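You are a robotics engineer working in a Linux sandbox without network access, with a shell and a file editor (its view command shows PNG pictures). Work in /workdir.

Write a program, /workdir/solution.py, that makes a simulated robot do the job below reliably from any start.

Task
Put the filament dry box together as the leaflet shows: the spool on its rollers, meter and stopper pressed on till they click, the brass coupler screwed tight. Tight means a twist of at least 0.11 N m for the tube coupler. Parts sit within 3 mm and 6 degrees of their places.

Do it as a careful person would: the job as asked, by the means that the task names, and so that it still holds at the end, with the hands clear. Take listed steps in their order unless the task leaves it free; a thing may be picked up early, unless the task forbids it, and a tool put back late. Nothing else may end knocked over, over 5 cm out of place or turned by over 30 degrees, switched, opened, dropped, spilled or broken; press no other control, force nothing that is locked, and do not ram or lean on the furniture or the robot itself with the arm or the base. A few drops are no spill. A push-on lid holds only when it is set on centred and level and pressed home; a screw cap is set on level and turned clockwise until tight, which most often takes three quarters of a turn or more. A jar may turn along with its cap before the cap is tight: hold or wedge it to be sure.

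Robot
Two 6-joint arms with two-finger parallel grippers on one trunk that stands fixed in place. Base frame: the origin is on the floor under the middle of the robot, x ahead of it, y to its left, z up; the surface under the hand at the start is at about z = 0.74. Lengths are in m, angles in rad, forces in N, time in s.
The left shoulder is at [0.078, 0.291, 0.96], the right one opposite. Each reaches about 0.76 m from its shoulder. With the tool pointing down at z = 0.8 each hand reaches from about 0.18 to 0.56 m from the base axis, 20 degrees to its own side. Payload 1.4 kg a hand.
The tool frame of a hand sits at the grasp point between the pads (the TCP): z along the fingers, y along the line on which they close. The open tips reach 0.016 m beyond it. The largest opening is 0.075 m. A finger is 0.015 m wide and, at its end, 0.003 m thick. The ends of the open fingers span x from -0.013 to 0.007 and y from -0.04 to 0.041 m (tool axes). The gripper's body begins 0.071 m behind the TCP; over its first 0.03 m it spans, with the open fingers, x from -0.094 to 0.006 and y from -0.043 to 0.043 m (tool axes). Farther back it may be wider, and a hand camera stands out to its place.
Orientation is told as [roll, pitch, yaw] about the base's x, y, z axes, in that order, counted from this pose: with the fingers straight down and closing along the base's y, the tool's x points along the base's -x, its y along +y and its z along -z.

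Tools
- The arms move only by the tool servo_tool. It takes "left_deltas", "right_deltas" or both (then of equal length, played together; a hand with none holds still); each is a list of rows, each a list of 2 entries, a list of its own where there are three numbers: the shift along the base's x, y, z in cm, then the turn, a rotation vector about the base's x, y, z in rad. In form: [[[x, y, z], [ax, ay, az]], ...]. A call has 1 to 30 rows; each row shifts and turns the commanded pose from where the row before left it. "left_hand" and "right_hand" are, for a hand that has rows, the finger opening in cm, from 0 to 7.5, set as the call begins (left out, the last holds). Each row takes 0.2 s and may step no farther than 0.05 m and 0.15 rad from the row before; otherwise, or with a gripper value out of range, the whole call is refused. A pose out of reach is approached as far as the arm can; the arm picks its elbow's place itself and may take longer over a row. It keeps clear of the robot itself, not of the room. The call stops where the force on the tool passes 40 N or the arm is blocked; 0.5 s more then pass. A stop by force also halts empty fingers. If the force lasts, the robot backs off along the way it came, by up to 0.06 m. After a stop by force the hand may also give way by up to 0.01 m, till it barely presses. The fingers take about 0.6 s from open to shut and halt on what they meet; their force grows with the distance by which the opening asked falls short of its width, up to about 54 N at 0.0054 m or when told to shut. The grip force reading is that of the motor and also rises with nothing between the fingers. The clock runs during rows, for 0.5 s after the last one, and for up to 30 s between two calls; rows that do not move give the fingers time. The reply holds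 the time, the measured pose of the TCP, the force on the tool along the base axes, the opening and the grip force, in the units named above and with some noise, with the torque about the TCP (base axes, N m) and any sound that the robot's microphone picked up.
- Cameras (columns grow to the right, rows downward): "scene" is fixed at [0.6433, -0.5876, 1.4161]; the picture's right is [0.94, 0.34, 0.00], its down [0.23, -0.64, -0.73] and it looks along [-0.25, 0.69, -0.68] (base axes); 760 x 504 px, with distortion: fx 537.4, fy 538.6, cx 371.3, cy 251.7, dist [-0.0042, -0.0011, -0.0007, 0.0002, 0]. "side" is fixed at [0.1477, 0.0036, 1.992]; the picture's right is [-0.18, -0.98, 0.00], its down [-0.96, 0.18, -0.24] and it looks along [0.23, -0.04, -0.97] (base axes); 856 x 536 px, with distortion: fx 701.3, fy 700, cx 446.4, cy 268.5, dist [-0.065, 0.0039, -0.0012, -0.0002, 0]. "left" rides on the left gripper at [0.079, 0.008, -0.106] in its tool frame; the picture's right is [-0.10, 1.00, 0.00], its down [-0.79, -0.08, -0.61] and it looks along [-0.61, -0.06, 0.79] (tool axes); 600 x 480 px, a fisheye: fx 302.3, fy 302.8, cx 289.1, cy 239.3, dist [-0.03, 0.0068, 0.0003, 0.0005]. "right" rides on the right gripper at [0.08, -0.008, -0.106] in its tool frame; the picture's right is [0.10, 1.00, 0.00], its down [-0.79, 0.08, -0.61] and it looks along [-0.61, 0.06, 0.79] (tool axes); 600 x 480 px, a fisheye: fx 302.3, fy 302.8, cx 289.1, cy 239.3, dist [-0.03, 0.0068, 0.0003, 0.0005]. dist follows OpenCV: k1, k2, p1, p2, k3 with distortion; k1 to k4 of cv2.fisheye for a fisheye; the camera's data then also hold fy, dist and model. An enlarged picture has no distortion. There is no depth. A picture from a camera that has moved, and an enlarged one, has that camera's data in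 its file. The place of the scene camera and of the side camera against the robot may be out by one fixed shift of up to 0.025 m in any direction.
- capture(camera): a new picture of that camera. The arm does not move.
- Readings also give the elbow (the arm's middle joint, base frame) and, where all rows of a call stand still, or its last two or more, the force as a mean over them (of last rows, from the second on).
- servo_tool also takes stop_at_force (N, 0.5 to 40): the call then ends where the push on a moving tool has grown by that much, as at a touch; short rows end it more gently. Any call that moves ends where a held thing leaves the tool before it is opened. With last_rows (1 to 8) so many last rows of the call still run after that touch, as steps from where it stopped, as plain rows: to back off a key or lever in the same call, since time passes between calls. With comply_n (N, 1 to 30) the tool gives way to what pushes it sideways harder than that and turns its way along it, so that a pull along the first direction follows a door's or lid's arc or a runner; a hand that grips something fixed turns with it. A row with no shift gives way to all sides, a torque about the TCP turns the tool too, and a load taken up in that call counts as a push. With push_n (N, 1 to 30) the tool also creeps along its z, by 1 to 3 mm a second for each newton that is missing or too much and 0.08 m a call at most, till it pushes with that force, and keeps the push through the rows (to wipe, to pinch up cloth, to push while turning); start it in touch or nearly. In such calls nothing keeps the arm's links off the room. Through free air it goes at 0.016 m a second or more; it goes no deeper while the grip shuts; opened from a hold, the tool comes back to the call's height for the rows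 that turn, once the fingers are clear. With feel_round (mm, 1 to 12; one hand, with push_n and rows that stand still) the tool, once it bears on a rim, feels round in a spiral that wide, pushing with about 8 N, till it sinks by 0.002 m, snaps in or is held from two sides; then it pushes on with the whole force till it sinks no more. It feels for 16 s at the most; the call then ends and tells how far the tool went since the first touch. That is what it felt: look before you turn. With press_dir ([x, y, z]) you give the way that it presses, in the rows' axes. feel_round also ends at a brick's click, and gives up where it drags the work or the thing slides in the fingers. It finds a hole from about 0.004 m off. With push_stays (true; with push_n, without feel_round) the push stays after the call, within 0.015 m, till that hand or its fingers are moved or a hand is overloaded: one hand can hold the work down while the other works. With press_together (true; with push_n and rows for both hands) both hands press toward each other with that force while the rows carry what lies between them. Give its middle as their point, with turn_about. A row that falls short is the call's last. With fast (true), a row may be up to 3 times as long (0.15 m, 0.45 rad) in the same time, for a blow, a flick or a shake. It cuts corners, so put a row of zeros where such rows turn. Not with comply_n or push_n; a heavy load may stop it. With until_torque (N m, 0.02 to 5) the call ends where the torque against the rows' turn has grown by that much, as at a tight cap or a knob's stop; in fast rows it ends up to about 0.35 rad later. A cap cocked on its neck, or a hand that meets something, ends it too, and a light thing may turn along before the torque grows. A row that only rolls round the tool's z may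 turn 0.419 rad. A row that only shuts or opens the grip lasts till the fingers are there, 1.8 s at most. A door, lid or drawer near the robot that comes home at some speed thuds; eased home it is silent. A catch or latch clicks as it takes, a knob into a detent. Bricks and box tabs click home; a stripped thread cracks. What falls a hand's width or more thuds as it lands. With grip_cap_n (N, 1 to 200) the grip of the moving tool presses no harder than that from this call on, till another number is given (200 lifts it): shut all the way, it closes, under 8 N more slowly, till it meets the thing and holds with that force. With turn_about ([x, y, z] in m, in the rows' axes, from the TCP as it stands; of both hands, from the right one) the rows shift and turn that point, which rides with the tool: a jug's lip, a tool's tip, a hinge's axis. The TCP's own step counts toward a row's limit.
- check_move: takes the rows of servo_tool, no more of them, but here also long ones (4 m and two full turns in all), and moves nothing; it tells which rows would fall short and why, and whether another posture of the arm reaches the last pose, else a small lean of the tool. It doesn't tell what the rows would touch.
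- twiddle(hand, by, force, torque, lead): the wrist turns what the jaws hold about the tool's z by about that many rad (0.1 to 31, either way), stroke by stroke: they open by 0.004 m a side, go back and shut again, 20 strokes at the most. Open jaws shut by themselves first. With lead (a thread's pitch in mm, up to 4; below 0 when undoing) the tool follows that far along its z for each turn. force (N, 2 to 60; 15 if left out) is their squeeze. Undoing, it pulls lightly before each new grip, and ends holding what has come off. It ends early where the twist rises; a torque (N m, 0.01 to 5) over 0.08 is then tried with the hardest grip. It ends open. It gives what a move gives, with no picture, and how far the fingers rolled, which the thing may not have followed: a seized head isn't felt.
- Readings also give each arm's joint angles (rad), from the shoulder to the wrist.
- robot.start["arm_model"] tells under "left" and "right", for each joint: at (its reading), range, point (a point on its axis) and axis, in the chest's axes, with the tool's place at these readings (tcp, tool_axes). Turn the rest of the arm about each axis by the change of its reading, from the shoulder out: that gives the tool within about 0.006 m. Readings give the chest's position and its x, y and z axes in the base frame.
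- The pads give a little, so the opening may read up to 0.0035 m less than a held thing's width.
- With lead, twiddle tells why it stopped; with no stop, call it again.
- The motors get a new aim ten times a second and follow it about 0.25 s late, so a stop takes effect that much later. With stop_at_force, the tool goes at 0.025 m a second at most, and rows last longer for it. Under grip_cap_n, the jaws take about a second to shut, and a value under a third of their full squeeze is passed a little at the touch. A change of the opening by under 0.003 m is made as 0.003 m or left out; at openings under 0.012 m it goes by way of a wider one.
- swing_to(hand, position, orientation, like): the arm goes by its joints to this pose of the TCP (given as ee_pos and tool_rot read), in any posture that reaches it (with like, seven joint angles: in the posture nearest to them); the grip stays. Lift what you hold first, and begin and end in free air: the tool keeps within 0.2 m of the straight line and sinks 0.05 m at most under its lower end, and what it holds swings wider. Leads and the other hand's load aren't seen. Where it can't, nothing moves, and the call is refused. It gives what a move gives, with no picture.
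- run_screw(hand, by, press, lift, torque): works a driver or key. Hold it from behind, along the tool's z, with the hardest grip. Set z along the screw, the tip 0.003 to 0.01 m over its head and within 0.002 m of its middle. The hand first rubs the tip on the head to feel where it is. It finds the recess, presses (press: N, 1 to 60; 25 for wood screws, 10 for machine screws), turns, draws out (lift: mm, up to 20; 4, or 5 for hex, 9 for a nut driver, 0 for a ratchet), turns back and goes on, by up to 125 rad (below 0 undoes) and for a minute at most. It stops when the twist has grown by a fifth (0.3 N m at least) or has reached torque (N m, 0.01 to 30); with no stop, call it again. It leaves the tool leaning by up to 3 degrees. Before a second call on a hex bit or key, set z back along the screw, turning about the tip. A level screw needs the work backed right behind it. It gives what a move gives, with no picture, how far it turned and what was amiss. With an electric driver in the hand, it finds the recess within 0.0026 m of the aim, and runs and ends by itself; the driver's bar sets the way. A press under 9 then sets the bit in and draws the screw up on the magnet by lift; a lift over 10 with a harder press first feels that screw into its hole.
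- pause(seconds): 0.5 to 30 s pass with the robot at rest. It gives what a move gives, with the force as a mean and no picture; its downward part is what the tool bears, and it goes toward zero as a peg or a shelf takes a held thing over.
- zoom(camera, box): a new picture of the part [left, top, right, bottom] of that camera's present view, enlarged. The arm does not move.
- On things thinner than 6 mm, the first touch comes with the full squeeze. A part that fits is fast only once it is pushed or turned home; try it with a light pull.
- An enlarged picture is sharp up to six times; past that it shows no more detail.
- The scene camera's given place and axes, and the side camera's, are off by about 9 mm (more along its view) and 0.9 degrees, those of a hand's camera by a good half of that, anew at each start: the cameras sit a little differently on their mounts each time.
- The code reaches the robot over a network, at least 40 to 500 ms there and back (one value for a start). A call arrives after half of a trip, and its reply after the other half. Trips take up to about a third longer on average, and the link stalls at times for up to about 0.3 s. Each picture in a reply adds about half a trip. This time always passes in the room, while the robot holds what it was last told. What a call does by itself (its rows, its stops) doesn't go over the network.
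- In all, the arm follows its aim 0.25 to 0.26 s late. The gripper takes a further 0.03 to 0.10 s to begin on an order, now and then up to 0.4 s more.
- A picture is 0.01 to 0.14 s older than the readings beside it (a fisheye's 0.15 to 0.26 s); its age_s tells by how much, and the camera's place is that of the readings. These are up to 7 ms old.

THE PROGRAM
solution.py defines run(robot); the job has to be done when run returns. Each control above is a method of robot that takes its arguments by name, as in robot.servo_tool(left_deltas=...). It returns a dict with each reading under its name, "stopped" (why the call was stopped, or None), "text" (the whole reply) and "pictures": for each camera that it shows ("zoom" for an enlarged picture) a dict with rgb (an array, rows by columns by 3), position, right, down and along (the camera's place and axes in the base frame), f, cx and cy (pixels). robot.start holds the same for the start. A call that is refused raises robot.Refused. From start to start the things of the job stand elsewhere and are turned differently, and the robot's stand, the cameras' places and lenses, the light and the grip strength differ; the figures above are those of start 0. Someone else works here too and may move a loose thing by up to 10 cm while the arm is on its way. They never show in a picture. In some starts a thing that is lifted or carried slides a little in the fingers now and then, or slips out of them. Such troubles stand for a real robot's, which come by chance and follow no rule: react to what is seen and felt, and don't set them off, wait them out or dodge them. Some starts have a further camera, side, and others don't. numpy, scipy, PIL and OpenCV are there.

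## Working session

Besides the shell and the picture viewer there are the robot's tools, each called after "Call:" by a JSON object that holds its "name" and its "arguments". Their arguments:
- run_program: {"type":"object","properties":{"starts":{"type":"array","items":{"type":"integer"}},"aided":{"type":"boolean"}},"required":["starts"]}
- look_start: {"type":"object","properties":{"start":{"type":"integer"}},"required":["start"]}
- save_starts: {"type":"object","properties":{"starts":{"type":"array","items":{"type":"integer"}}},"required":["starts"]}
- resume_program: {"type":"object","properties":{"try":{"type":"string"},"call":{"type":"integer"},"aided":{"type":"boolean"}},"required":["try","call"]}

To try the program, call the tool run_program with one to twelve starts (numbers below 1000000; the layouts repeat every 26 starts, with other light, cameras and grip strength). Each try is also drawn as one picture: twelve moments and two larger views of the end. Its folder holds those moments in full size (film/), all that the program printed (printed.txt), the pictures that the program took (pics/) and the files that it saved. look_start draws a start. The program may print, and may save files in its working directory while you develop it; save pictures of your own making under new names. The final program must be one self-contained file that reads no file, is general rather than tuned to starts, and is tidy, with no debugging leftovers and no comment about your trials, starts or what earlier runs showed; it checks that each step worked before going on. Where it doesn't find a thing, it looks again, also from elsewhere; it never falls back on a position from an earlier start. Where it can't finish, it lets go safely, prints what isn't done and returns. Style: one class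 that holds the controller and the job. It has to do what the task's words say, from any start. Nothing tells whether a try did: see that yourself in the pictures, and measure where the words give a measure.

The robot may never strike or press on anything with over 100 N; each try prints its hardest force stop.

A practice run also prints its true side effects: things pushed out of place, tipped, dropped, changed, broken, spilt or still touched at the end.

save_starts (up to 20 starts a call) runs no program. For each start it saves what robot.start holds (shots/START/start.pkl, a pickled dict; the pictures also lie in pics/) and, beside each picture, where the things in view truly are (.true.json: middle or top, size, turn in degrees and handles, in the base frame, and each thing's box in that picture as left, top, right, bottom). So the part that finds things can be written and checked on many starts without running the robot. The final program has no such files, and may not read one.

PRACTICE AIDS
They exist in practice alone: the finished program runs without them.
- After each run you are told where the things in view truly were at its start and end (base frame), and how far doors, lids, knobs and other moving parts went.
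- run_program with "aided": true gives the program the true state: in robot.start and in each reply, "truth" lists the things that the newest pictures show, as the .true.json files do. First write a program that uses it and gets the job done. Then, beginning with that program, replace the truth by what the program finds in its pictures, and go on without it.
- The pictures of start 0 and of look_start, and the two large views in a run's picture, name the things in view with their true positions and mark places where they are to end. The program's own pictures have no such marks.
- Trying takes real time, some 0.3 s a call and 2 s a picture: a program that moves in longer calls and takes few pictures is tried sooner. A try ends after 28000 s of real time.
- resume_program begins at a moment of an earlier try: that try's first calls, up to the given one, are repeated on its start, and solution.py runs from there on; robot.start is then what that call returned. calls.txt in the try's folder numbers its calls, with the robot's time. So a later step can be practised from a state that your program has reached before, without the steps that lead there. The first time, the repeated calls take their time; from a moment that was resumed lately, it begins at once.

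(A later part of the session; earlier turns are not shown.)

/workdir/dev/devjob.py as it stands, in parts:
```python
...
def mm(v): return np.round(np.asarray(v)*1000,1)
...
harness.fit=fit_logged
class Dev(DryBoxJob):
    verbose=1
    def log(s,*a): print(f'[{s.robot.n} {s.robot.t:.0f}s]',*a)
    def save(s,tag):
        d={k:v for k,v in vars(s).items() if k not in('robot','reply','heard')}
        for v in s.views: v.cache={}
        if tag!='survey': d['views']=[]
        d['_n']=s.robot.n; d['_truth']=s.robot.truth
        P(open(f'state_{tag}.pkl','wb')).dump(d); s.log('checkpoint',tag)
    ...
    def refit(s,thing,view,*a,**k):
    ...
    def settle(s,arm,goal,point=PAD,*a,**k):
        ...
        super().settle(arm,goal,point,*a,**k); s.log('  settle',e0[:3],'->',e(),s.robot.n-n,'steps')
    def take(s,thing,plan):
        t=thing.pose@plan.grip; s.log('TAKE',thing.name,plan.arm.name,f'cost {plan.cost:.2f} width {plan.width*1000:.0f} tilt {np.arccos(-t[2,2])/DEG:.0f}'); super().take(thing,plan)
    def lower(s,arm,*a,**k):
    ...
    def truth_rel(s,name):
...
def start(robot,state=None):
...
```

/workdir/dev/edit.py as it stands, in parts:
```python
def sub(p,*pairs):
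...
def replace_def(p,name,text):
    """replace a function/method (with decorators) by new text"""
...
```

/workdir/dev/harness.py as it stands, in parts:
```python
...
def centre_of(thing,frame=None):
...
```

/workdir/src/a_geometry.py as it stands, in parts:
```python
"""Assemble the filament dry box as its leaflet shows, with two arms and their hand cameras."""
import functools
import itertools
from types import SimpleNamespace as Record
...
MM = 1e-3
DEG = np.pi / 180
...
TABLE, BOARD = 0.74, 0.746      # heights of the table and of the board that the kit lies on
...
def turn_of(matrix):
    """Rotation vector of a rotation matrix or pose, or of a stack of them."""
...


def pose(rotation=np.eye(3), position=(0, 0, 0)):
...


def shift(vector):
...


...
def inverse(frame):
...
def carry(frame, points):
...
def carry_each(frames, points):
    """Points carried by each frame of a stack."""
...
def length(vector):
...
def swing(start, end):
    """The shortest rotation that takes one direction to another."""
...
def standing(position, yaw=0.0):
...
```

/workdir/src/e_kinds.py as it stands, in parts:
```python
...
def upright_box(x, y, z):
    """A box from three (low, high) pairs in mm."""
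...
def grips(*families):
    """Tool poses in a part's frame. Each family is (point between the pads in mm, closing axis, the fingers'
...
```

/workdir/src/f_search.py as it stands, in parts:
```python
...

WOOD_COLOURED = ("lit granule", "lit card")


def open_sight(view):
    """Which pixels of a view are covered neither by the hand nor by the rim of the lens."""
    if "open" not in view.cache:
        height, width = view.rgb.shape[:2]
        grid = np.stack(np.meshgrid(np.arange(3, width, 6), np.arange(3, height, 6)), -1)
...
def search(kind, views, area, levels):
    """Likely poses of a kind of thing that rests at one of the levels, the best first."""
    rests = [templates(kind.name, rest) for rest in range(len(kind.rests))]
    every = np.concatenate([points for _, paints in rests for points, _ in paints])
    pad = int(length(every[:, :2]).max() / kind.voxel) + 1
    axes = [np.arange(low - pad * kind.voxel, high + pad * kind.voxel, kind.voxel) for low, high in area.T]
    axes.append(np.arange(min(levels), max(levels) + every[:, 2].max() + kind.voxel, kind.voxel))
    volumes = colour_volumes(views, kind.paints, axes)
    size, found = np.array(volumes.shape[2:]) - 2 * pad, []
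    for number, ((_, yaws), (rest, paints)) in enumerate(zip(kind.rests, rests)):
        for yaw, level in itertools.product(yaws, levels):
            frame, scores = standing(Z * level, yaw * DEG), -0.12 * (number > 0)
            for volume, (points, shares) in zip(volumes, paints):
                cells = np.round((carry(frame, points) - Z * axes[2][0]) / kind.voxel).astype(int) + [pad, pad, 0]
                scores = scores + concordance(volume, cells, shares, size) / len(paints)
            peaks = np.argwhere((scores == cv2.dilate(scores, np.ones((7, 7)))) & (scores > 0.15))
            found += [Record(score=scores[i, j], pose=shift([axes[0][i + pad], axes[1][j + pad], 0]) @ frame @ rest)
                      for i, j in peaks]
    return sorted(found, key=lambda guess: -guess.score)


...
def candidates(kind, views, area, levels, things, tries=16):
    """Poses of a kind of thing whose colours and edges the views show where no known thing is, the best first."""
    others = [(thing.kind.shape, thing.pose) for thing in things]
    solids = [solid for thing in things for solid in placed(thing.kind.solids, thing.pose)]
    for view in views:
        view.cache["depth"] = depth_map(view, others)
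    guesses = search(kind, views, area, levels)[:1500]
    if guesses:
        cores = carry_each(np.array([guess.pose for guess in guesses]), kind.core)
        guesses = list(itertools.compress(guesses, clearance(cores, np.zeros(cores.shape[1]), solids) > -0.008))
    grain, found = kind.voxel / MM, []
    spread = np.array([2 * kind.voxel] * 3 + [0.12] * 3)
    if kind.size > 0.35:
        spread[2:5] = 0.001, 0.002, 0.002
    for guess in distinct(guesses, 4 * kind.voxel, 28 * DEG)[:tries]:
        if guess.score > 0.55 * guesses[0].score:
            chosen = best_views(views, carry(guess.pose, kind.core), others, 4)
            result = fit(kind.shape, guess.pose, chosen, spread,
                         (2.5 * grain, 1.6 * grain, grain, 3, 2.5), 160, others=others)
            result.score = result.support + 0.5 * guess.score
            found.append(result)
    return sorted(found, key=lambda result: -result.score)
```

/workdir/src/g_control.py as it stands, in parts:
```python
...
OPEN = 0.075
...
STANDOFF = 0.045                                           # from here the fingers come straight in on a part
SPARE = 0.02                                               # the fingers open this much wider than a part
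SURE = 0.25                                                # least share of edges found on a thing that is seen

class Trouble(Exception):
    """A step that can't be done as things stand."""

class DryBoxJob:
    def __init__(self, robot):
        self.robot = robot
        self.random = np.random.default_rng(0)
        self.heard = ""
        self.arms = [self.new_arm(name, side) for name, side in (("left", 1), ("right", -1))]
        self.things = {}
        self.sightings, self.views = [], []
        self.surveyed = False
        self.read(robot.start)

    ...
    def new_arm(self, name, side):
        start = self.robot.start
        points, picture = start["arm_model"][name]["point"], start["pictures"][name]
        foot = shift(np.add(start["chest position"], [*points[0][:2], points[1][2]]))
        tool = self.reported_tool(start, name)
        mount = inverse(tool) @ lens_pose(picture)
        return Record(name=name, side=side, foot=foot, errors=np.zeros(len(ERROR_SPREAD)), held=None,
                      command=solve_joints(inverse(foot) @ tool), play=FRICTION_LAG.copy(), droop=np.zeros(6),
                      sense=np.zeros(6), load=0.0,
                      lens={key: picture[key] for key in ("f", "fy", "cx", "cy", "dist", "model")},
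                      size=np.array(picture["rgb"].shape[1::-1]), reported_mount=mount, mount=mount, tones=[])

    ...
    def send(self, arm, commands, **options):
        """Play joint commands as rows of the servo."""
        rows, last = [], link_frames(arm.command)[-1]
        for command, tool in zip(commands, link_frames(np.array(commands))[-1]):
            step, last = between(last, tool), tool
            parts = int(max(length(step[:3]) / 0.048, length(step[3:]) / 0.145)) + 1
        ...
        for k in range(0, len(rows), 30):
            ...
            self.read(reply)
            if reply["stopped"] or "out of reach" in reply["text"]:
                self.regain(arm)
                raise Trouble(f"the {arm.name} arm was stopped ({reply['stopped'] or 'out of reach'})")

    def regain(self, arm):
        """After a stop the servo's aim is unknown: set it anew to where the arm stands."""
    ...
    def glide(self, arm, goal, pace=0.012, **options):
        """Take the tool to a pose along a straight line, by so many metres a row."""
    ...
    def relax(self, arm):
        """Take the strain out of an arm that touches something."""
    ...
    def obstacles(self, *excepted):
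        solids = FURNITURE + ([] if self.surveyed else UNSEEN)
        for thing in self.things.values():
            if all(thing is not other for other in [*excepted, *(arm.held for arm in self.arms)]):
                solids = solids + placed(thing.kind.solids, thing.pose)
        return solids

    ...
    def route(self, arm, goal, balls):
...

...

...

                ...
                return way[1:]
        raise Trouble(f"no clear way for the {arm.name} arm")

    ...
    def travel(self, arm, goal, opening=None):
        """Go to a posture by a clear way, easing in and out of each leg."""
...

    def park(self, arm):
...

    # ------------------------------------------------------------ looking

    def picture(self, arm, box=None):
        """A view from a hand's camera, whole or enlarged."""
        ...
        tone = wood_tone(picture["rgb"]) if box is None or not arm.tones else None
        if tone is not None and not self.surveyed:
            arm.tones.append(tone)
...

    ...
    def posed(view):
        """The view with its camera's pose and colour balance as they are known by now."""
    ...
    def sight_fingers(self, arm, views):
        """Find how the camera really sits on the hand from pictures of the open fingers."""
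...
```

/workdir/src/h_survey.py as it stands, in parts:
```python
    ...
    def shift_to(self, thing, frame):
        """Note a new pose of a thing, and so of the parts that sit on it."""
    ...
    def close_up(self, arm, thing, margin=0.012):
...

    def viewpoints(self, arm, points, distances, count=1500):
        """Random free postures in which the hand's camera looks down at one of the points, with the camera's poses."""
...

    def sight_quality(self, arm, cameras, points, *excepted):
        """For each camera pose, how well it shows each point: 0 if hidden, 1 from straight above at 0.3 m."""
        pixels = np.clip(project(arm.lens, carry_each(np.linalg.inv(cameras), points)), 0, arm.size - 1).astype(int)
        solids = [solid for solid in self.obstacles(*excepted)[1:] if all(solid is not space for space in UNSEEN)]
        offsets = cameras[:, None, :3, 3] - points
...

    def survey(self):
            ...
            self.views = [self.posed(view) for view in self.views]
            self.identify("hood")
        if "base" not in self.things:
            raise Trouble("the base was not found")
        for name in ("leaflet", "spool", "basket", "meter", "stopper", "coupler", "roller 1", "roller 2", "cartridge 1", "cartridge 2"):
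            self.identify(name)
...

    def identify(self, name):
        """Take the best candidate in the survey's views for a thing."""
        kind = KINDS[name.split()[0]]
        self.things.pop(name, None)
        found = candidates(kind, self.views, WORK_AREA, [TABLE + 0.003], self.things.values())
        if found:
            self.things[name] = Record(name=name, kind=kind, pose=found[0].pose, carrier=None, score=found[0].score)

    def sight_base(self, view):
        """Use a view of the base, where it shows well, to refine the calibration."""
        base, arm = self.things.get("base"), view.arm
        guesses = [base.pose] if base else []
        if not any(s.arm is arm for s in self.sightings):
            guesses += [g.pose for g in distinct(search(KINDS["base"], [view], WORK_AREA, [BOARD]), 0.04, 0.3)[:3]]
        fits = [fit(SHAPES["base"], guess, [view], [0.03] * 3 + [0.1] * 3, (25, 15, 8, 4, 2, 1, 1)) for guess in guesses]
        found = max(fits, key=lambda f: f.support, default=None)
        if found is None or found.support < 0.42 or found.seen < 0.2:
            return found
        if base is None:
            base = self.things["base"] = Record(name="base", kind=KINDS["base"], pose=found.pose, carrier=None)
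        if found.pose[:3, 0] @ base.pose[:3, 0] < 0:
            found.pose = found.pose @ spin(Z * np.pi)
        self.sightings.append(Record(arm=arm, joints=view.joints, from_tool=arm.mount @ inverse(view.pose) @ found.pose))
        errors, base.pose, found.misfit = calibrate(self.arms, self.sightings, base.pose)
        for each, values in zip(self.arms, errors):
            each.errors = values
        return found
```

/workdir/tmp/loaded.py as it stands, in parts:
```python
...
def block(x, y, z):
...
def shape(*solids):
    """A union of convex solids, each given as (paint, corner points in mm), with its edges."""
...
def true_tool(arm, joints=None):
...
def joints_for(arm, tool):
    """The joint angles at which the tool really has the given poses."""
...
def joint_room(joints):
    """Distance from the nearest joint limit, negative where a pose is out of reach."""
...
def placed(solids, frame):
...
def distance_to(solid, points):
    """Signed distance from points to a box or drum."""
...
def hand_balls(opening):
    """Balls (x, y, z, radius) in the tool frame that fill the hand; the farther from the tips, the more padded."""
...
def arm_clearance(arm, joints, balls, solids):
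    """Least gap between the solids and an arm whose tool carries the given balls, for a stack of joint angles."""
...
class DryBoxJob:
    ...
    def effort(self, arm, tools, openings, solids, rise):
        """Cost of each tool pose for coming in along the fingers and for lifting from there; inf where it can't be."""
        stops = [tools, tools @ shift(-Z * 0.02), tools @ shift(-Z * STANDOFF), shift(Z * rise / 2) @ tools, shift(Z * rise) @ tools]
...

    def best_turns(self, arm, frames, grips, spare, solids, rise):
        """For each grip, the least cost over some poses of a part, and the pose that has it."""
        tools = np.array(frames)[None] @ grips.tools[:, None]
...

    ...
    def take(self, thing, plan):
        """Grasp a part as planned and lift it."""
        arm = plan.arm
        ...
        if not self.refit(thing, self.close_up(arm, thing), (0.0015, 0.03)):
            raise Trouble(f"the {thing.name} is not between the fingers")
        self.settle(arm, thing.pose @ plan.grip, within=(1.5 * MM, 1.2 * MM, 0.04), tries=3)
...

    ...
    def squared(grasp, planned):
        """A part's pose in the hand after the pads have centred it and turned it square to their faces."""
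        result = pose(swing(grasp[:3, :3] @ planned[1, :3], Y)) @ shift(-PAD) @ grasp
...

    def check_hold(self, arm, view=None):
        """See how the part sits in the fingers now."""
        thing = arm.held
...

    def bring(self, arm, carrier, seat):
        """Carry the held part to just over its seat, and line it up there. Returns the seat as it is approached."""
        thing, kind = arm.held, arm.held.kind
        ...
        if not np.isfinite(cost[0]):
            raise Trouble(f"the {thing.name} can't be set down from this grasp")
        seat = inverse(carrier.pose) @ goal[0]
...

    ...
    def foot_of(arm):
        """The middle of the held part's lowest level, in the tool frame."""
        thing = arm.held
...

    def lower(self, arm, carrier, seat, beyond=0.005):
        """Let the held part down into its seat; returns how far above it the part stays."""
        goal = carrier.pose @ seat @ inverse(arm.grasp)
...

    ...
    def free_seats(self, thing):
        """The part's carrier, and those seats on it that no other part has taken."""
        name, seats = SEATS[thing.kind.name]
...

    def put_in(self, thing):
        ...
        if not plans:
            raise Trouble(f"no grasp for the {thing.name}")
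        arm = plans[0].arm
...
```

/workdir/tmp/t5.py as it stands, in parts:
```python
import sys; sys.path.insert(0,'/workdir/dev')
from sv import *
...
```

```bash
cd /workdir; python - <<'E'
import sys; sys.path.insert(0,'/workdir/dev')
from edit import *
sub('g_control.py',
("""        self.things = {}
        self.sightings, self.views = [], []
        self.surveyed = False
""","""        self.things, self.lost, self.board = {}, [], None
        self.unseen = UNSEEN
        self.sightings, self.views = [], []
"""),
("sense=np.zeros(6), load=0.0,","sense=np.zeros(6), load=0.0, engaged=False,"),
("""            if reply["stopped"] or "out of reach" in reply["text"]:
                self.regain(arm)
                raise Trouble(f"the {arm.name} arm was stopped ({reply['stopped'] or 'out of reach'})")
""","""            stopped = reply["stopped"] or "out of reach" in reply["text"]
            if stopped:
                self.regain(arm)
            if arm.held is not None and arm.opening < arm.width - 4 * MM:
                thing, arm.held, arm.load = arm.held, None, 0.0
                raise self.missing(thing, "slipped out of the fingers")
            if stopped:
                raise Trouble(f"the {arm.name} arm was stopped ({reply['stopped'] or 'out of reach'})")

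    def missing(self, thing, how="is not where it was"):
        \"\"\"Note that a thing has to be looked for; returns the trouble to raise.\"\"\"
        self.lost.append(thing)
        return Trouble(f"the {thing.name} {how}")
"""),
("solids = FURNITURE + ([] if self.surveyed else UNSEEN)","solids = FURNITURE + self.unseen + (placed(self.board.kind.solids, self.board.pose) if self.board else [])"),
("if tone is not None and not self.surveyed:","if tone is not None and self.board is None:"))
replace_def('h_survey.py','survey','''
    def vantage(self, arm, spots, wanted, distances, bonus=None):
        """Go where the hand's camera best shows the wanted spots; returns how much each is wanted after that."""
        joints, cameras = self.viewpoints(arm, spots[wanted > 0.3 * np.median(wanted)], distances)
        quality = self.sight_quality(arm, cameras, spots)
        gain = quality @ wanted
        gain = gain / max(gain.max(initial=0), 1e-9) - 0.1 * np.abs(joints - arm.joints).max(1)
        for best in np.argsort(-gain - (bonus(joints, cameras) if bonus else 0))[:5]:
            with contextlib.suppress(NoWay):
                self.travel(arm, joints[best], OPEN)
                return wanted * (1 - 0.6 * np.minimum(quality[best], 1))
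        raise NoWay(f"no place for the {arm.name} hand to look from")

    def survey(self):
        """Look over the table with both hands, learn the arms' errors from the base, and find every thing."""
        spots, wanted = spots_in(np.array([[0.19, -0.55], [0.7, 0.41]]), 0.05), 1.0
        for arm in self.arms[::-1]:
            self.choose(arm)
            arm.sight = cv2.erode(open_sight(self.picture(arm)), np.ones((25, 25)), borderValue=0)
            own_side, own_fingers = np.where(spots[:, 1] * arm.side > -0.17, 1, 0.05), []
            for step in range(12):
                known = [s.joints for s in self.sightings if s.arm is arm]
                if len(known) >= 6 and step >= 7:
                    break
                bonus = functools.partial(self.new_look_at_base, arm, known) if len(known) < 6 else None
                wanted = self.vantage(arm, spots, wanted * own_side, (0.33, 0.47), bonus) / own_side
                if step < 2:
                    own_fingers.append(self.picture(arm, [190, 160, 390, 360]))
                    self.sight_fingers(arm, own_fingers)
                self.views.append(self.picture(arm))
                self.sight_base(self.views[-1])
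            self.park(arm)
            self.views = [self.posed(view) for view in self.views]
            self.identify("hood")
        if "base" not in self.things:
            raise Trouble("the base was not found")
        for name in ("leaflet", "spool", "basket", "meter", "stopper", "coupler", "roller 1", "roller 2", "cartridge 1", "cartridge 2", "board"):
            self.identify(name)
        self.board, self.unseen = self.things.pop("board"), []

    def new_look_at_base(self, arm, known, joints, cameras):
        """What it is worth to see the base from postures unlike the known ones."""
        base = self.things.get("base")
        outline = carry(base.pose if base else standing([0.46, -0.04, BOARD]), block((-0.1, 0.1), (-0.05, 0.05), (0.031,)))
        novelty = np.min([length((joints - q) * [2, 1, 1, 1, 2, 0.6]) for q in known] + [np.full(len(joints), 1.5)], 0)
        return self.sight_quality(arm, cameras, outline).all(1) * (0.3 + 0.5 * novelty)
''')
replace_def('h_survey.py','identify','''
    def identify(self, name):
        """Take the best candidate in the survey's views for a thing."""
        kind = KINDS[name.split()[0]]
        self.things.pop(name, None)
        found = candidates(kind, self.views, WORK_AREA, [TABLE + 0.003 * (kind.size < LARGE)], self.things.values())
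        if found:
            self.things[name] = Record(name=name, kind=kind, pose=found[0].pose, carrier=None, score=found[0].score)

    def find(self, thing):
        """Look for a thing that isn't where it was: round that place first, then all over the table."""
        kind, place, views = thing.kind, thing.pose[:3, 3], []
        rest = [other for other in self.things.values() if other is not thing and not rides_on(other, thing)]
        for radius, count in ((0.14, 4), (0.24, 4), (1, 10)):
            area = np.clip([place[:2] - radius, place[:2] + radius], *WORK_AREA)
            spots = spots_in(area, min(radius / 4, 0.05))
            wanted = 1 / (0.5 + length(spots - place) / radius)
            self.unseen = [upright_box(*area.T / MM, (700, (BOARD + min(kind.size, 0.175)) / MM))]
            tops = [carry(other.pose, other.kind.shape.corners)[:, 2].max() for other in rest
                    if other.kind.name != "leaflet" and length(other.pose[:2, 3] - place[:2]) < radius + other.kind.size / 2]
            for arm in sorted(self.arms, key=lambda arm: -arm.side * place[1])[:1 if radius < 0.2 else 2]:
                self.choose(arm)
                for _ in range(count if radius < 0.2 else count // 2):
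                    wanted = self.vantage(arm, spots, wanted, (0.22, 0.33) if radius < 0.2 else (0.3, 0.45))
                    views.append(self.picture(arm))
            for top in (0, max(tops, default=0)):
                levels = np.arange(TABLE + 0.003, max(top + 0.005, BOARD), 2.5 * kind.voxel)
                found = candidates(kind, views, area, levels, rest)
                if found and found[0].score > (LIKELY if radius < 1 else 0.7 * LIKELY):
                    self.shift_to(thing, found[0].pose)
                    self.unseen, thing.carrier = [], None
                    return
        raise Trouble(f"the {thing.name} was not found")
''')
sub('h_survey.py',("distances, count=1500)","distances, count=2500)"),
("""    def sight_quality(self, arm, cameras, points, *excepted):""","""    def sight_quality(self, arm, cameras, points):"""),
("self.obstacles(*excepted)[1:] if all(solid is not space for space in UNSEEN)]","self.obstacles() if all(solid is not space for space in self.unseen)]"))
sub('g_control.py',("""        for thing in self.things.values():
            if all(thing is not other for other in [*excepted, *(arm.held for arm in self.arms)]):""","""        for thing in self.things.values():
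            if all(thing is not other for other in [*excepted, *self.lost, *(arm.held for arm in self.arms)]):"""),
('''raise Trouble(f"no clear way''','''raise NoWay(f"no clear way'''),
('''class DryBoxJob:''','''class NoWay(Trouble):
    """A place that an arm can't get to."""


def rides_on(thing, carrier):
    return thing.carrier is not None and (thing.carrier is carrier or rides_on(thing.carrier, carrier))


class DryBoxJob:'''),
('''SURE = 0.25 ''','''LIKELY = 0.55                                              # least score of a thing that is searched for
SURE = 0.25 '''),
('''    # ------------------------------------------------------------ looking''','''    def choose(self, arm):
        """Make room for one arm to work."""
        self.park(self.arms[arm is self.arms[0]])

    # ------------------------------------------------------------ looking'''))
sub('a_geometry.py',("import functools\n","import contextlib\nimport functools\n"))
sub('f_search.py',("kind.size > 0.35","kind.size > LARGE"),('''WOOD_COLOURED = ("lit granule", "lit card")
''','''WOOD_COLOURED = ("lit granule", "lit card")
LARGE = 0.35        # things of this size lie flat on the table


def spots_in(area, spacing):
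    return block(*(np.arange(low, high, spacing) for low, high in area.T), (BOARD + 0.014,))
'''),("-0.12 * (number > 0)","-0.12 * (number > 0) - 0.05 * (level > levels[0])"))
E
cat > src/i_hands.py <<'E'

    # ------------------------------------------------------------ choosing a grasp

    def effort(self, arm, tools, openings, solids, rise):
        """Cost of each tool pose for coming in along the fingers and for lifting from there; inf where it can't be."""
        stops = [tools, tools @ shift(-Z * 0.02), tools @ shift(-Z * STANDOFF), shift(Z * rise / 2) @ tools, shift(Z * rise) @ tools]
        joints = joints_for(arm, np.array(stops))
        room, gap = joint_room(joints).min(0), np.full(len(tools), -1.0)
        for opening in np.unique(openings):
            chosen = (room > 0.04) & (openings == opening) & (tools[:, 2, 2] < 0.1)
            if chosen.any():
                gaps = arm_clearance(arm, joints[:, chosen].reshape(-1, 6), hand_balls(opening), solids)
                gap[chosen] = gaps.reshape(len(stops), -1).min(0)
        cost = (np.arccos(np.clip(-tools[:, 2, 2], -1, 1)) ** 2 + 2 * tools[:, 2, 1] ** 2 + 4 * np.maximum(0.25 - room, 0)
                + 120 * np.maximum(0.006 - gap, 0))
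        return np.where(gap > 0, cost, np.inf)

    def best_turns(self, arm, frames, grips, spare, solids, rise):
        """For each grip, the least cost over some poses of a part, and the pose that has it."""
        tools = np.array(frames)[None] @ grips.tools[:, None]
        openings = np.repeat(np.minimum(grips.widths + spare, OPEN), len(frames))
        costs = self.effort(arm, tools.reshape(-1, 4, 4), openings, solids, rise).reshape(tools.shape[:2])
        return costs.min(1), np.array(frames)[costs.argmin(1)]

    def access(self, thing, frames, spare, rise, *ignored):
        """For each arm and each grip of a part, the cost of having it so at one of some poses, and the best pose."""
        turned = np.concatenate([frame @ thing.kind.turns for frame in frames])
        both = [self.best_turns(arm, turned, thing.kind.grips, spare, self.obstacles(thing, *ignored), rise) for arm in self.arms]
        return Record(costs=np.array([costs for costs, _ in both]) + thing.kind.grips.costs / 2, poses=[poses for _, poses in both])

    def grounded(self, thing):
        """A thing's pose, raised if it seems to reach into what it lies on."""
        corners = carry(thing.pose, thing.kind.shape.corners)
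        on_board = distance_to(placed(self.board.kind.solids, self.board.pose)[0], corners * [1, 1, 0] + Z * 0.743) < -2 * MM
        return shift(Z * np.clip(np.max(np.where(on_board, BOARD, TABLE) - corners[:, 2]), 0, 0.008)) @ thing.pose

    def joined(self, thing, taking, setting, carrier):
        """The cheapest way to take a part and to set it down with one grip."""
        costs = taking.costs + setting.costs
        arm, k = np.unravel_index(costs.argmin(), costs.shape)
        return Record(thing=thing, arm=self.arms[arm], cost=costs[arm, k], width=thing.kind.grips.widths[k], carrier=carrier,
                      grip=inverse(self.grounded(thing)) @ taking.poses[arm][k] @ thing.kind.grips.tools[k],
                      seat=inverse(carrier.pose) @ setting.poses[arm][k])

    def places_aside(self, thing, avoided):
        """Poses in which a part stands on a bare place of the board, away from some points."""
        kind, result = thing.kind, []
        spots = carry(self.board.pose, block(np.arange(-0.27, 0.28, 0.015), np.arange(-0.135, 0.14, 0.015), (0.006,)))
        solids = self.obstacles(thing)
        slab, solids = solids.pop(len(FURNITURE)), solids[1:]
        for rest in kind.stands:
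            rest = shift(-Z * carry(rest, kind.shape.corners)[:, 2].min()) @ rest
            for yaw in kind.yaws:
                frames = np.array([standing(spot, yaw) @ rest for spot in spots])
                cores = carry_each(frames, kind.core)
                room = np.min([distance_to(solid, cores).min(1) for solid in solids if solid.frame[2, 3] + solid.half[2] > BOARD + 0.002], 0)
                merit = (np.minimum(room, 0.07) + np.minimum(length(spots[:, None] - avoided).min(1), 0.17)
                         - 0.4 * np.abs(spots[:, 0] - 0.37))
                usable = (room > 0.025) & (distance_to(slab, carry_each(frames, kind.foot(rest)) * [1, 1, 0] + Z * 0.743).max(1) < -0.0029)
                for side in (spots[:, 1] > 0.05, np.abs(spots[:, 1]) <= 0.05, spots[:, 1] < -0.05):
                    if (usable & side).any():
                        result.append(frames[np.where(usable & side, merit, -9).argmax()])
        return result

    def plan(self, thing):
        """The next move that brings a part nearer to its seat: there, to a better place, or of a thing in the way."""
        carrier, seats = self.free_seats(thing)
        taking = self.access(thing, [self.grounded(thing)], SPARE, 0.03)
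        seating = self.access(thing, [carrier.pose @ seat for seat in seats], SPARE / 2, thing.kind.rise + 0.01)
        best = self.joined(thing, taking, seating, carrier)
        if np.isfinite(best.cost):
            return best
        raise Trouble(f"no grasp for the {thing.name}")

    # ------------------------------------------------------------ taking and setting down

    def take(self, plan):
        """Grasp a part as planned and lift it."""
        arm, thing = plan.arm, plan.thing
        self.choose(arm)
        self.travel(arm, joints_for(arm, self.grounded(thing) @ plan.grip @ shift(-Z * STANDOFF)), min(plan.width + SPARE, OPEN))
        if not self.refit(thing, self.close_up(arm, thing, 0.02), (0.004, 0.08), (9, 6, 4, 2, 1, 0.7)):
            raise self.missing(thing)
        arm.engaged = True
        self.glide(arm, thing.pose @ plan.grip @ shift(-Z * 0.022))
        self.settle(arm, thing.pose @ plan.grip @ shift(-Z * 0.022), within=(1.5 * MM, 3 * MM, 0.03))
        self.glide(arm, thing.pose @ plan.grip, 0.006, fine=True)
        if not self.refit(thing, self.close_up(arm, thing), (0.0015, 0.03)):
            raise self.missing(thing, "is not between the fingers")
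        self.settle(arm, thing.pose @ plan.grip, within=(1.5 * MM, 1.2 * MM, 0.04), tries=3)
        self.grip(arm, 0, grip_cap_n=thing.kind.squeeze)
        if abs(arm.opening - plan.width + MM) > 4 * MM:
            raise self.missing(thing, "was missed by the fingers")
        arm.held, arm.width, arm.load, thing.carrier = thing, arm.opening, thing.kind.weight, None
        arm.grasp = self.squared(inverse(true_tool(arm)) @ thing.pose, inverse(plan.grip))
        self.glide(arm, shift(Z * 0.03) @ true_tool(arm), 0.006)
        arm.engaged = False
        self.check_hold(arm)

    @staticmethod
    def squared(grasp, planned):
        """A part's pose in the hand after the pads have centred it and turned it square to their faces."""
        result = pose(swing(grasp[:3, :3] @ planned[1, :3], Y)) @ shift(-PAD) @ grasp
        return shift(PAD + Y * (planned[1, 3] - result[1, 3])) @ result

    def check_hold(self, arm, view=None):
        """See how the part sits in the fingers now."""
        thing = arm.held
        view = view or self.close_up(arm, thing)
        tool = true_tool(arm, view.joints)
        lever = np.eye(6)
        lever[:3, 3:] = np.cross(np.eye(3), arm.grasp[:3, 3] - PAD).T
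        spread = np.kron(np.eye(2), tool[:3, :3]) @ lever * [0.002, 0.0005, 0.002, 0.015, 0.1, 0.015]
        found = fit(thing.kind.shape, tool @ arm.grasp, [view], spread @ spread.T, (6, 4, 2, 1, 0.7, 0.5))
        if found.support >= SURE:
            arm.grasp, thing.pose = inverse(tool) @ found.pose, found.pose
        return found

    def bring(self, arm, carrier, seat):
        """Carry the held part to just over its seat, and line it up there. Returns the seat as it is approached."""
        thing, kind = arm.held, arm.held.kind
        held = Record(tools=inverse(arm.grasp)[None], widths=np.array([arm.width]))
        cost, goal = self.best_turns(arm, carrier.pose @ seat @ kind.turns, held, SPARE / 2, self.obstacles(), kind.rise + 0.01)
        if not np.isfinite(cost[0]):
            raise Trouble(f"the {thing.name} can't be set down from this grasp")
        seat = inverse(carrier.pose) @ goal[0]
        self.travel(arm, joints_for(arm, shift(Z * (kind.rise + 0.015)) @ goal[0] @ inverse(arm.grasp)))
        for height in (kind.rise + 0.004, kind.rise + 0.001):
            self.check_hold(arm)
            self.refit(carrier, self.close_up(arm, carrier), (0.002, 0.01))
            goal = shift(Z * height) @ carrier.pose @ seat @ inverse(arm.grasp)
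            if height > kind.rise + 0.002:
                self.glide(arm, goal, 0.005)
            self.settle(arm, goal, self.foot_of(arm))
        return seat

    @staticmethod
    def foot_of(arm):
        """The middle of the held part's lowest level, in the tool frame."""
        thing = arm.held
        middle = carry(thing.pose, thing.kind.shape.centre)
        return carry(inverse(true_tool(arm)), np.r_[middle[:2], carry(thing.pose, thing.kind.shape.corners)[:, 2].min()])

    def lower(self, arm, carrier, seat, beyond=0.005):
        """Let the held part down into its seat; returns how far above it the part stays."""
        goal = carrier.pose @ seat @ inverse(arm.grasp)
        self.glide(arm, shift(-Z * beyond) @ goal, 0.003, fine=True, free=False)
        return true_tool(arm)[2, 3] - goal[2, 3]

    def release(self, arm):
        """Let go without a jolt, and draw the hand back."""
        arm.load = 0.0
        self.relax(arm)
        arm.held, arm.engaged = None, False
        self.grip(arm, arm.opening + SPARE / 2)
        self.glide(arm, true_tool(arm) @ shift(-Z * STANDOFF), 0.008)
E
cat > src/j_job.py <<'E'

    # ------------------------------------------------------------ the job

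    def free_seats(self, thing):
        """The part's carrier, and those seats on it that no other part has taken."""
        name, seats = SEATS[thing.kind.name]
        carrier = self.things[name]
        taken = [other.pose[:3, 3] for other in self.things.values() if other.kind is thing.kind and other.carrier and other is not thing]
        return carrier, [seat for seat in seats if all(length((carrier.pose @ seat)[:3, 3] - place) > 0.02 for place in taken)]

    def misfit(self, thing):
        """How far a part is from the nearest of its seats, as a distance and an angle."""
        carrier, seats = self.free_seats(thing)
        poses = np.concatenate([carrier.pose @ seat @ thing.kind.turns for seat in seats])
        centre = thing.kind.shape.centre
        distances = length(carry_each(poses, centre[None])[:, 0] - carry(thing.pose, centre))
        angles = length(turn_of(poses @ inverse(thing.pose)))
        if len(thing.kind.turns) >= len(ROUND):
            angles = np.arccos(np.clip(poses[:, :3, 2] @ thing.pose[:3, 2], -1, 1))
        best = (distances / (3 * MM) + angles / (6 * DEG)).argmin()
        return distances[best], angles[best]

    def move(self, plan):
        arm, thing, carrier = plan.arm, plan.thing, plan.carrier
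        self.take(plan)
        seat = self.bring(arm, carrier, plan.seat)
        self.lower(arm, carrier, seat)
        self.release(arm)
        view = self.close_up(arm, thing, 0.03)
        self.refit(carrier, view, (0.002, 0.01))
        if not self.refit(thing, view):
            raise self.missing(thing, "did not stay where it was put")

    def clear_up(self):
        """Get the hands free and find what is lost."""
        for arm in self.arms:
            if arm.engaged or arm.held:
                self.release(arm)
        while self.lost:
            self.find(self.lost[0])
            self.lost.pop(0)

    def install(self, thing):
        for _ in range(6):
            try:
                self.clear_up()
                distance, angle = self.misfit(thing)
                if distance < 3 * MM and angle < 6 * DEG:
                    thing.carrier = self.free_seats(thing)[0]
                    return
                self.move(self.plan(thing))
            except Trouble as trouble:
                print(f"Trying again: {trouble}.")
        raise Trouble(f"the {thing.name} could not be fitted")
E
python - <<'E'
import sys; sys.path.insert(0,'/workdir/dev')
from edit import *
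sub('/workdir/dev/devjob.py',("""    def take(s,thing,plan):
        t=thing.pose@plan.grip;""","""    def find(s,thing):
        s.log('FIND',thing.name,mm(thing.pose[:3,3])); super().find(thing); s.log('  found',mm(centre_of(thing)),'z-axis',thing.pose[:3,2].round(2).tolist(),[(t['centre'],t['tilt']) for t in s.robot.truth.get(thing.kind.name,[])])
    def take(s,plan):
        thing=plan.thing; t=thing.pose@plan.grip;"""),("super().take(thing,plan)","super().take(plan)"),
("class Dev(","""_cand=harness.candidates
def cand_logged(kind,views,area,levels,things,*a):
    t0=time.process_time(); r=_cand(kind,views,area,levels,things,*a)
    print('    cand',kind.name,len(levels),'levels',f'{time.process_time()-t0:.0f}s',[(round(c.support*100),round(c.score*100),mm(c.pose[:3,3]).round().astype(int).tolist()) for c in r[:3]]); return r
harness.candidates=cand_logged
class Dev("""))
E
cat > solution.py <<'E'
import sys; sys.path.insert(0,'/workdir/dev')
from devjob import *
def run(robot):
    job=start(robot)
    try:
        job.survey(); job.save('survey')
        for n in ("roller 1","roller 2","cartridge 1","cartridge 2","spool","hood"):
            th=job.things[n]; job.install(th); job.log('PLACED',n,mm(job.misfit(th)),job.truth_rel(th.kind.name)); job.save(n.replace(' ',''))
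    except Exception: traceback.print_exc(file=sys.stdout)
    finally: job.robot.save()
E
python -c "
import sys; sys.path.insert(0,'/workdir/dev')
from devjob import *"
```

```text
(no output)
```

Call:
{"name": "run_program", "arguments": {"starts": [22,4,13,21], "aided": true}}

```text
start 22: the program ran to its end; ended at 220 s after 97 calls; force stops 0; side effects: none; picture: runs/014_start22/film.png
truly, at the start (base frame, m): roller base middle [0.454, -0.126, 0.76], turned -9.0 degrees; spool roller middle [0.293, -0.44, 0.753], turned 31.0 degrees; desiccant cartridge middle [0.493, -0.252, 0.775], turned 121.0 degrees; spool roller middle [0.427, -0.488, 0.75], turned 90.0 degrees; desiccant cartridge middle [0.248, -0.145, 0.775], turned -4.0 degrees; sample spool middle [0.463, -0.358, 0.809], turned -93.0 degrees; clear hood middle [0.442, 0.056, 0.829], turned 54.0 degrees; humidity meter middle [0.394, -0.293, 0.754], turned -98.0 degrees; outlet stopper middle [0.264, -0.271, 0.754], turned -121.0 degrees; tube coupler middle [0.306, 0.072, 0.755], turned 162.0 degrees; roller rest middle [0.307, -0.346, 0.752], turned -93.0 degrees; dry box kit board middle [0.393, -0.155, 0.743], turned -93.0 degrees; spool cradle middle [0.463, -0.358, 0.753], turned -93.0 degrees; folded blue t-shirt middle [0.405, 0.295, 0.771], turned -89.0 degrees; folded blue t-shirt middle [0.415, 0.299, 0.75], turned -91.0 degrees; dry box leaflet middle [0.694, -0.151, 0.873], turned -88.0 degrees
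truly, at the end (base frame, m): roller base middle [0.454, -0.126, 0.76], turned -10.0 degrees; spool roller middle [0.489, -0.133, 0.768], turned 171.0 degrees; desiccant cartridge middle [0.493, -0.252, 0.775], turned 121.0 degrees; spool roller middle [0.428, -0.508, 0.751], turned -95.0 degrees; desiccant cartridge middle [0.248, -0.145, 0.775], turned -4.0 degrees; sample spool middle [0.463, -0.358, 0.809], turned -93.0 degrees; clear hood middle [0.442, 0.056, 0.829], turned 54.0 degrees; humidity meter middle [0.394, -0.293, 0.754], turned -98.0 degrees; outlet stopper middle [0.264, -0.271, 0.754], turned -121.0 degrees; tube coupler middle [0.306, 0.072, 0.755], turned 162.0 degrees; spool cradle middle [0.463, -0.358, 0.753], turned -93.0 degrees; blue t-shirt middle [0.438, -0.649, 0.777], its own corners (two of the hem, then the upper outer ends) [[0.414, -0.678, 0.745], [0.425, -0.619, 0.745], [0.408, -0.56, 0.745], [0.484, -0.695, 0.745]], the middle of its top edge [0.452, -0.622, 0.804], 19% lying open; shirt basket middle [0.43, -0.64, 0.77], turned -90.0 degrees; roller rest middle [0.307, -0.346, 0.752], turned -93.0 degrees; folded blue t-shirt middle [0.405, 0.295, 0.771], turned -89.0 degrees; folded blue t-shirt middle [0.415, 0.299, 0.75], turned -91.0 degrees

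start 4: the program ran to its end; ended at 768 s after 469 calls; force stops 0; side effects: dry hood is still touched; picture: runs/014_start4/film.png
truly, at the start (base frame, m): roller base middle [0.486, 0.018, 0.76], turned -88.0 degrees; spool roller middle [0.472, -0.156, 0.756], turned -2.0 degrees; desiccant cartridge middle [0.583, -0.021, 0.775], turned -13.0 degrees; spool roller middle [0.445, -0.277, 0.753], turned 67.0 degrees; desiccant cartridge middle [0.33, 0.023, 0.775], turned -37.0 degrees; sample spool middle [0.542, -0.181, 0.809], turned -88.0 degrees; clear hood middle [0.475, 0.223, 0.829], turned 2.0 degrees; humidity meter middle [0.322, 0.285, 0.754], turned 134.0 degrees; outlet stopper middle [0.314, 0.135, 0.754], turned -88.0 degrees; tube coupler middle [0.385, 0.116, 0.755], turned 35.0 degrees; roller rest middle [0.386, -0.18, 0.752], turned -88.0 degrees; dry box kit board middle [0.456, 0.017, 0.743], turned -88.0 degrees; spool cradle middle [0.542, -0.181, 0.753], turned -88.0 degrees; folded blue t-shirt middle [0.455, 0.445, 0.771], turned -89.0 degrees; folded blue t-shirt middle [0.465, 0.45, 0.75], turned -91.0 degrees
truly, at the end (base frame, m): roller base middle [0.486, 0.019, 0.76], turned -89.0 degrees; spool roller middle [0.487, 0.055, 0.768], turned -89.0 degrees; desiccant cartridge middle [0.487, -0.06, 0.783], turned 91.0 degrees; spool roller middle [0.486, -0.018, 0.768], turned 91.0 degrees; desiccant cartridge middle [0.485, 0.097, 0.783], turned -89.0 degrees; sample spool middle [0.488, 0.019, 0.825], turned 91.0 degrees; clear hood middle [0.485, 0.018, 0.858], turned 91.0 degrees; humidity meter middle [0.322, 0.285, 0.754], turned 134.0 degrees; outlet stopper middle [0.314, 0.135, 0.754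], turned -88.0 degrees; tube coupler middle [0.385, 0.116, 0.755], turned 35.0 degrees; dry box kit board middle [0.456, 0.017, 0.743], turned -88.0 degrees; spool cradle middle [0.543, -0.181, 0.753], turned -88.0 degrees; roller rest middle [0.386, -0.18, 0.752], turned -88.0 degrees; dry box leaflet middle [0.762, 0.033, 0.873], turned -97.0 degrees; blue t-shirt middle [0.488, -0.499, 0.777], its own corners (two of the hem, then the upper outer ends) [[0.464, -0.528, 0.745], [0.475, -0.469, 0.745], [0.458, -0.41, 0.745], [0.534, -0.545, 0.745]], the middle of its top edge [0.502, -0.472, 0.804], 19% lying open; shirt basket middle [0.48, -0.49, 0.77], turned -90.0 degrees

start 13: the program ran to its end; ended at 239 s after 104 calls; force stops 0; side effects: none; picture: runs/014_start13/film.png
truly, at the start (base frame, m): roller base middle [0.437, 0.079, 0.76], turned 91.0 degrees; spool roller middle [0.418, -0.252, 0.754], turned -167.0 degrees; desiccant cartridge middle [0.548, 0.09, 0.775], turned 150.0 degrees; spool roller middle [0.287, -0.153, 0.758], turned -83.0 degrees; desiccant cartridge middle [0.295, 0.287, 0.775], turned -148.0 degrees; sample spool middle [0.49, -0.15, 0.809], turned -90.0 degrees; clear hood middle [0.435, 0.255, 0.829], turned 0.0 degrees; humidity meter middle [0.423, -0.092, 0.754], turned -92.0 degrees; outlet stopper middle [0.268, 0.009, 0.754], turned -7.0 degrees; tube coupler middle [0.249, 0.186, 0.752], turned -67.0 degrees; blue t-shirt middle [0.438, -0.449, 0.777], its own corners (two of the hem, then the upper outer ends) [[0.414, -0.478, 0.745], [0.425, -0.419, 0.745], [0.408, -0.36, 0.745], [0.484, -0.495, 0.745]], the middle of its top edge [0.452, -0.422, 0.804], 19% lying open; shirt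 basket middle [0.43, -0.44, 0.77], turned -90.0 degrees; folded blue t-shirt middle [0.405, 0.495, 0.771], turned -89.0 degrees; dry box kit board middle [0.41, 0.05, 0.743], turned -90.0 degrees; roller rest middle [0.334, -0.145, 0.752], turned -90.0 degrees; folded blue t-shirt middle [0.415, 0.5, 0.75], turned -91.0 degrees
truly, at the end (base frame, m): roller base middle [0.437, 0.079, 0.76], turned 91.0 degrees; spool roller middle [0.436, 0.115, 0.768], turned -89.0 degrees; desiccant cartridge middle [0.548, 0.09, 0.775], turned 150.0 degrees; spool roller middle [0.438, 0.043, 0.768], turned 91.0 degrees; desiccant cartridge middle [0.295, 0.287, 0.775], turned -148.0 degrees; sample spool middle [0.49, -0.15, 0.809], turned -90.0 degrees; clear hood middle [0.435, 0.255, 0.829], turned 0.0 degrees; humidity meter middle [0.423, -0.092, 0.754], turned -92.0 degrees; outlet stopper middle [0.268, 0.009, 0.754], turned -7.0 degrees; tube coupler middle [0.249, 0.186, 0.752], turned -67.0 degrees; dry box kit board middle [0.41, 0.05, 0.743], turned -90.0 degrees; folded blue t-shirt middle [0.405, 0.495, 0.771], turned -89.0 degrees; spool cradle middle [0.49, -0.15, 0.753], turned -90.0 degrees; roller rest middle [0.334, -0.147, 0.752], turned -89.0 degrees; folded blue t-shirt middle [0.415, 0.5, 0.75], turned -91.0 degrees; dry box leaflet middle [0.72, 0.077, 0.873], turned -89.0 degrees

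start 21: the program ran to its end; ended at 415 s after 218 calls; force stops 0; side effects: none; picture: runs/014_start21/film.png
truly, at the start (base frame, m): roller base middle [0.44, -0.1, 0.76], turned -90.0 degrees; spool roller middle [0.399, -0.392, 0.753], turned -137.0 degrees; desiccant cartridge middle [0.556, -0.291, 0.775], turned 9.0 degrees; spool roller middle [0.341, -0.395, 0.754], turned -15.0 degrees; desiccant cartridge middle [0.527, -0.128, 0.775], turned 83.0 degrees; sample spool middle [0.49, -0.3, 0.809], turned -90.0 degrees; clear hood middle [0.435, 0.105, 0.829], turned 0.0 degrees; humidity meter middle [0.271, -0.029, 0.754], turned 150.0 degrees; outlet stopper middle [0.246, 0.089, 0.748], turned -123.0 degrees; tube coupler middle [0.457, 0.034, 0.755], turned -18.0 degrees; dry box kit board middle [0.41, -0.1, 0.743], turned -90.0 degrees; roller rest middle [0.334, -0.295, 0.752], turned -90.0 degrees; spool cradle middle [0.49, -0.3, 0.753], turned -90.0 degrees; folded blue t-shirt middle [0.405, 0.345, 0.771], turned -89.0 degrees; folded blue t-shirt middle [0.415, 0.349, 0.75], turned -91.0 degrees; dry box leaflet middle [0.705, -0.175, 0.873], turned -89.0 degrees
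truly, at the end (base frame, m): roller base middle [0.44, -0.1, 0.76], turned -90.0 degrees; spool roller middle [0.44, -0.136, 0.768], turned -90.0 degrees; desiccant cartridge middle [0.556, -0.291, 0.775], turned 9.0 degrees; spool roller middle [0.44, -0.064, 0.768], turned -90.0 degrees; desiccant cartridge middle [0.439, -0.179, 0.783], turned 90.0 degrees; sample spool middle [0.49, -0.3, 0.809], turned -90.0 degrees; clear hood middle [0.435, 0.105, 0.829], turned 0.0 degrees; humidity meter middle [0.271, -0.029, 0.754], turned 150.0 degrees; outlet stopper middle [0.246, 0.089, 0.748], turned -123.0 degrees; tube coupler middle [0.457, 0.034, 0.755], turned -18.0 degrees; spool cradle middle [0.49, -0.3, 0.753], turned -90.0 degrees; dry box leaflet middle [0.705, -0.175, 0.873], turned -89.0 degrees; roller rest middle [0.334, -0.295, 0.752], turned -90.0 degrees; dry box kit board middle [0.41, -0.1, 0.743], turned -90.0 degrees; folded blue t-shirt middle [0.405, 0.345, 0.771], turned -89.0 degrees; folded blue t-shirt middle [0.415, 0.349, 0.75], turned -91.0 degrees
```

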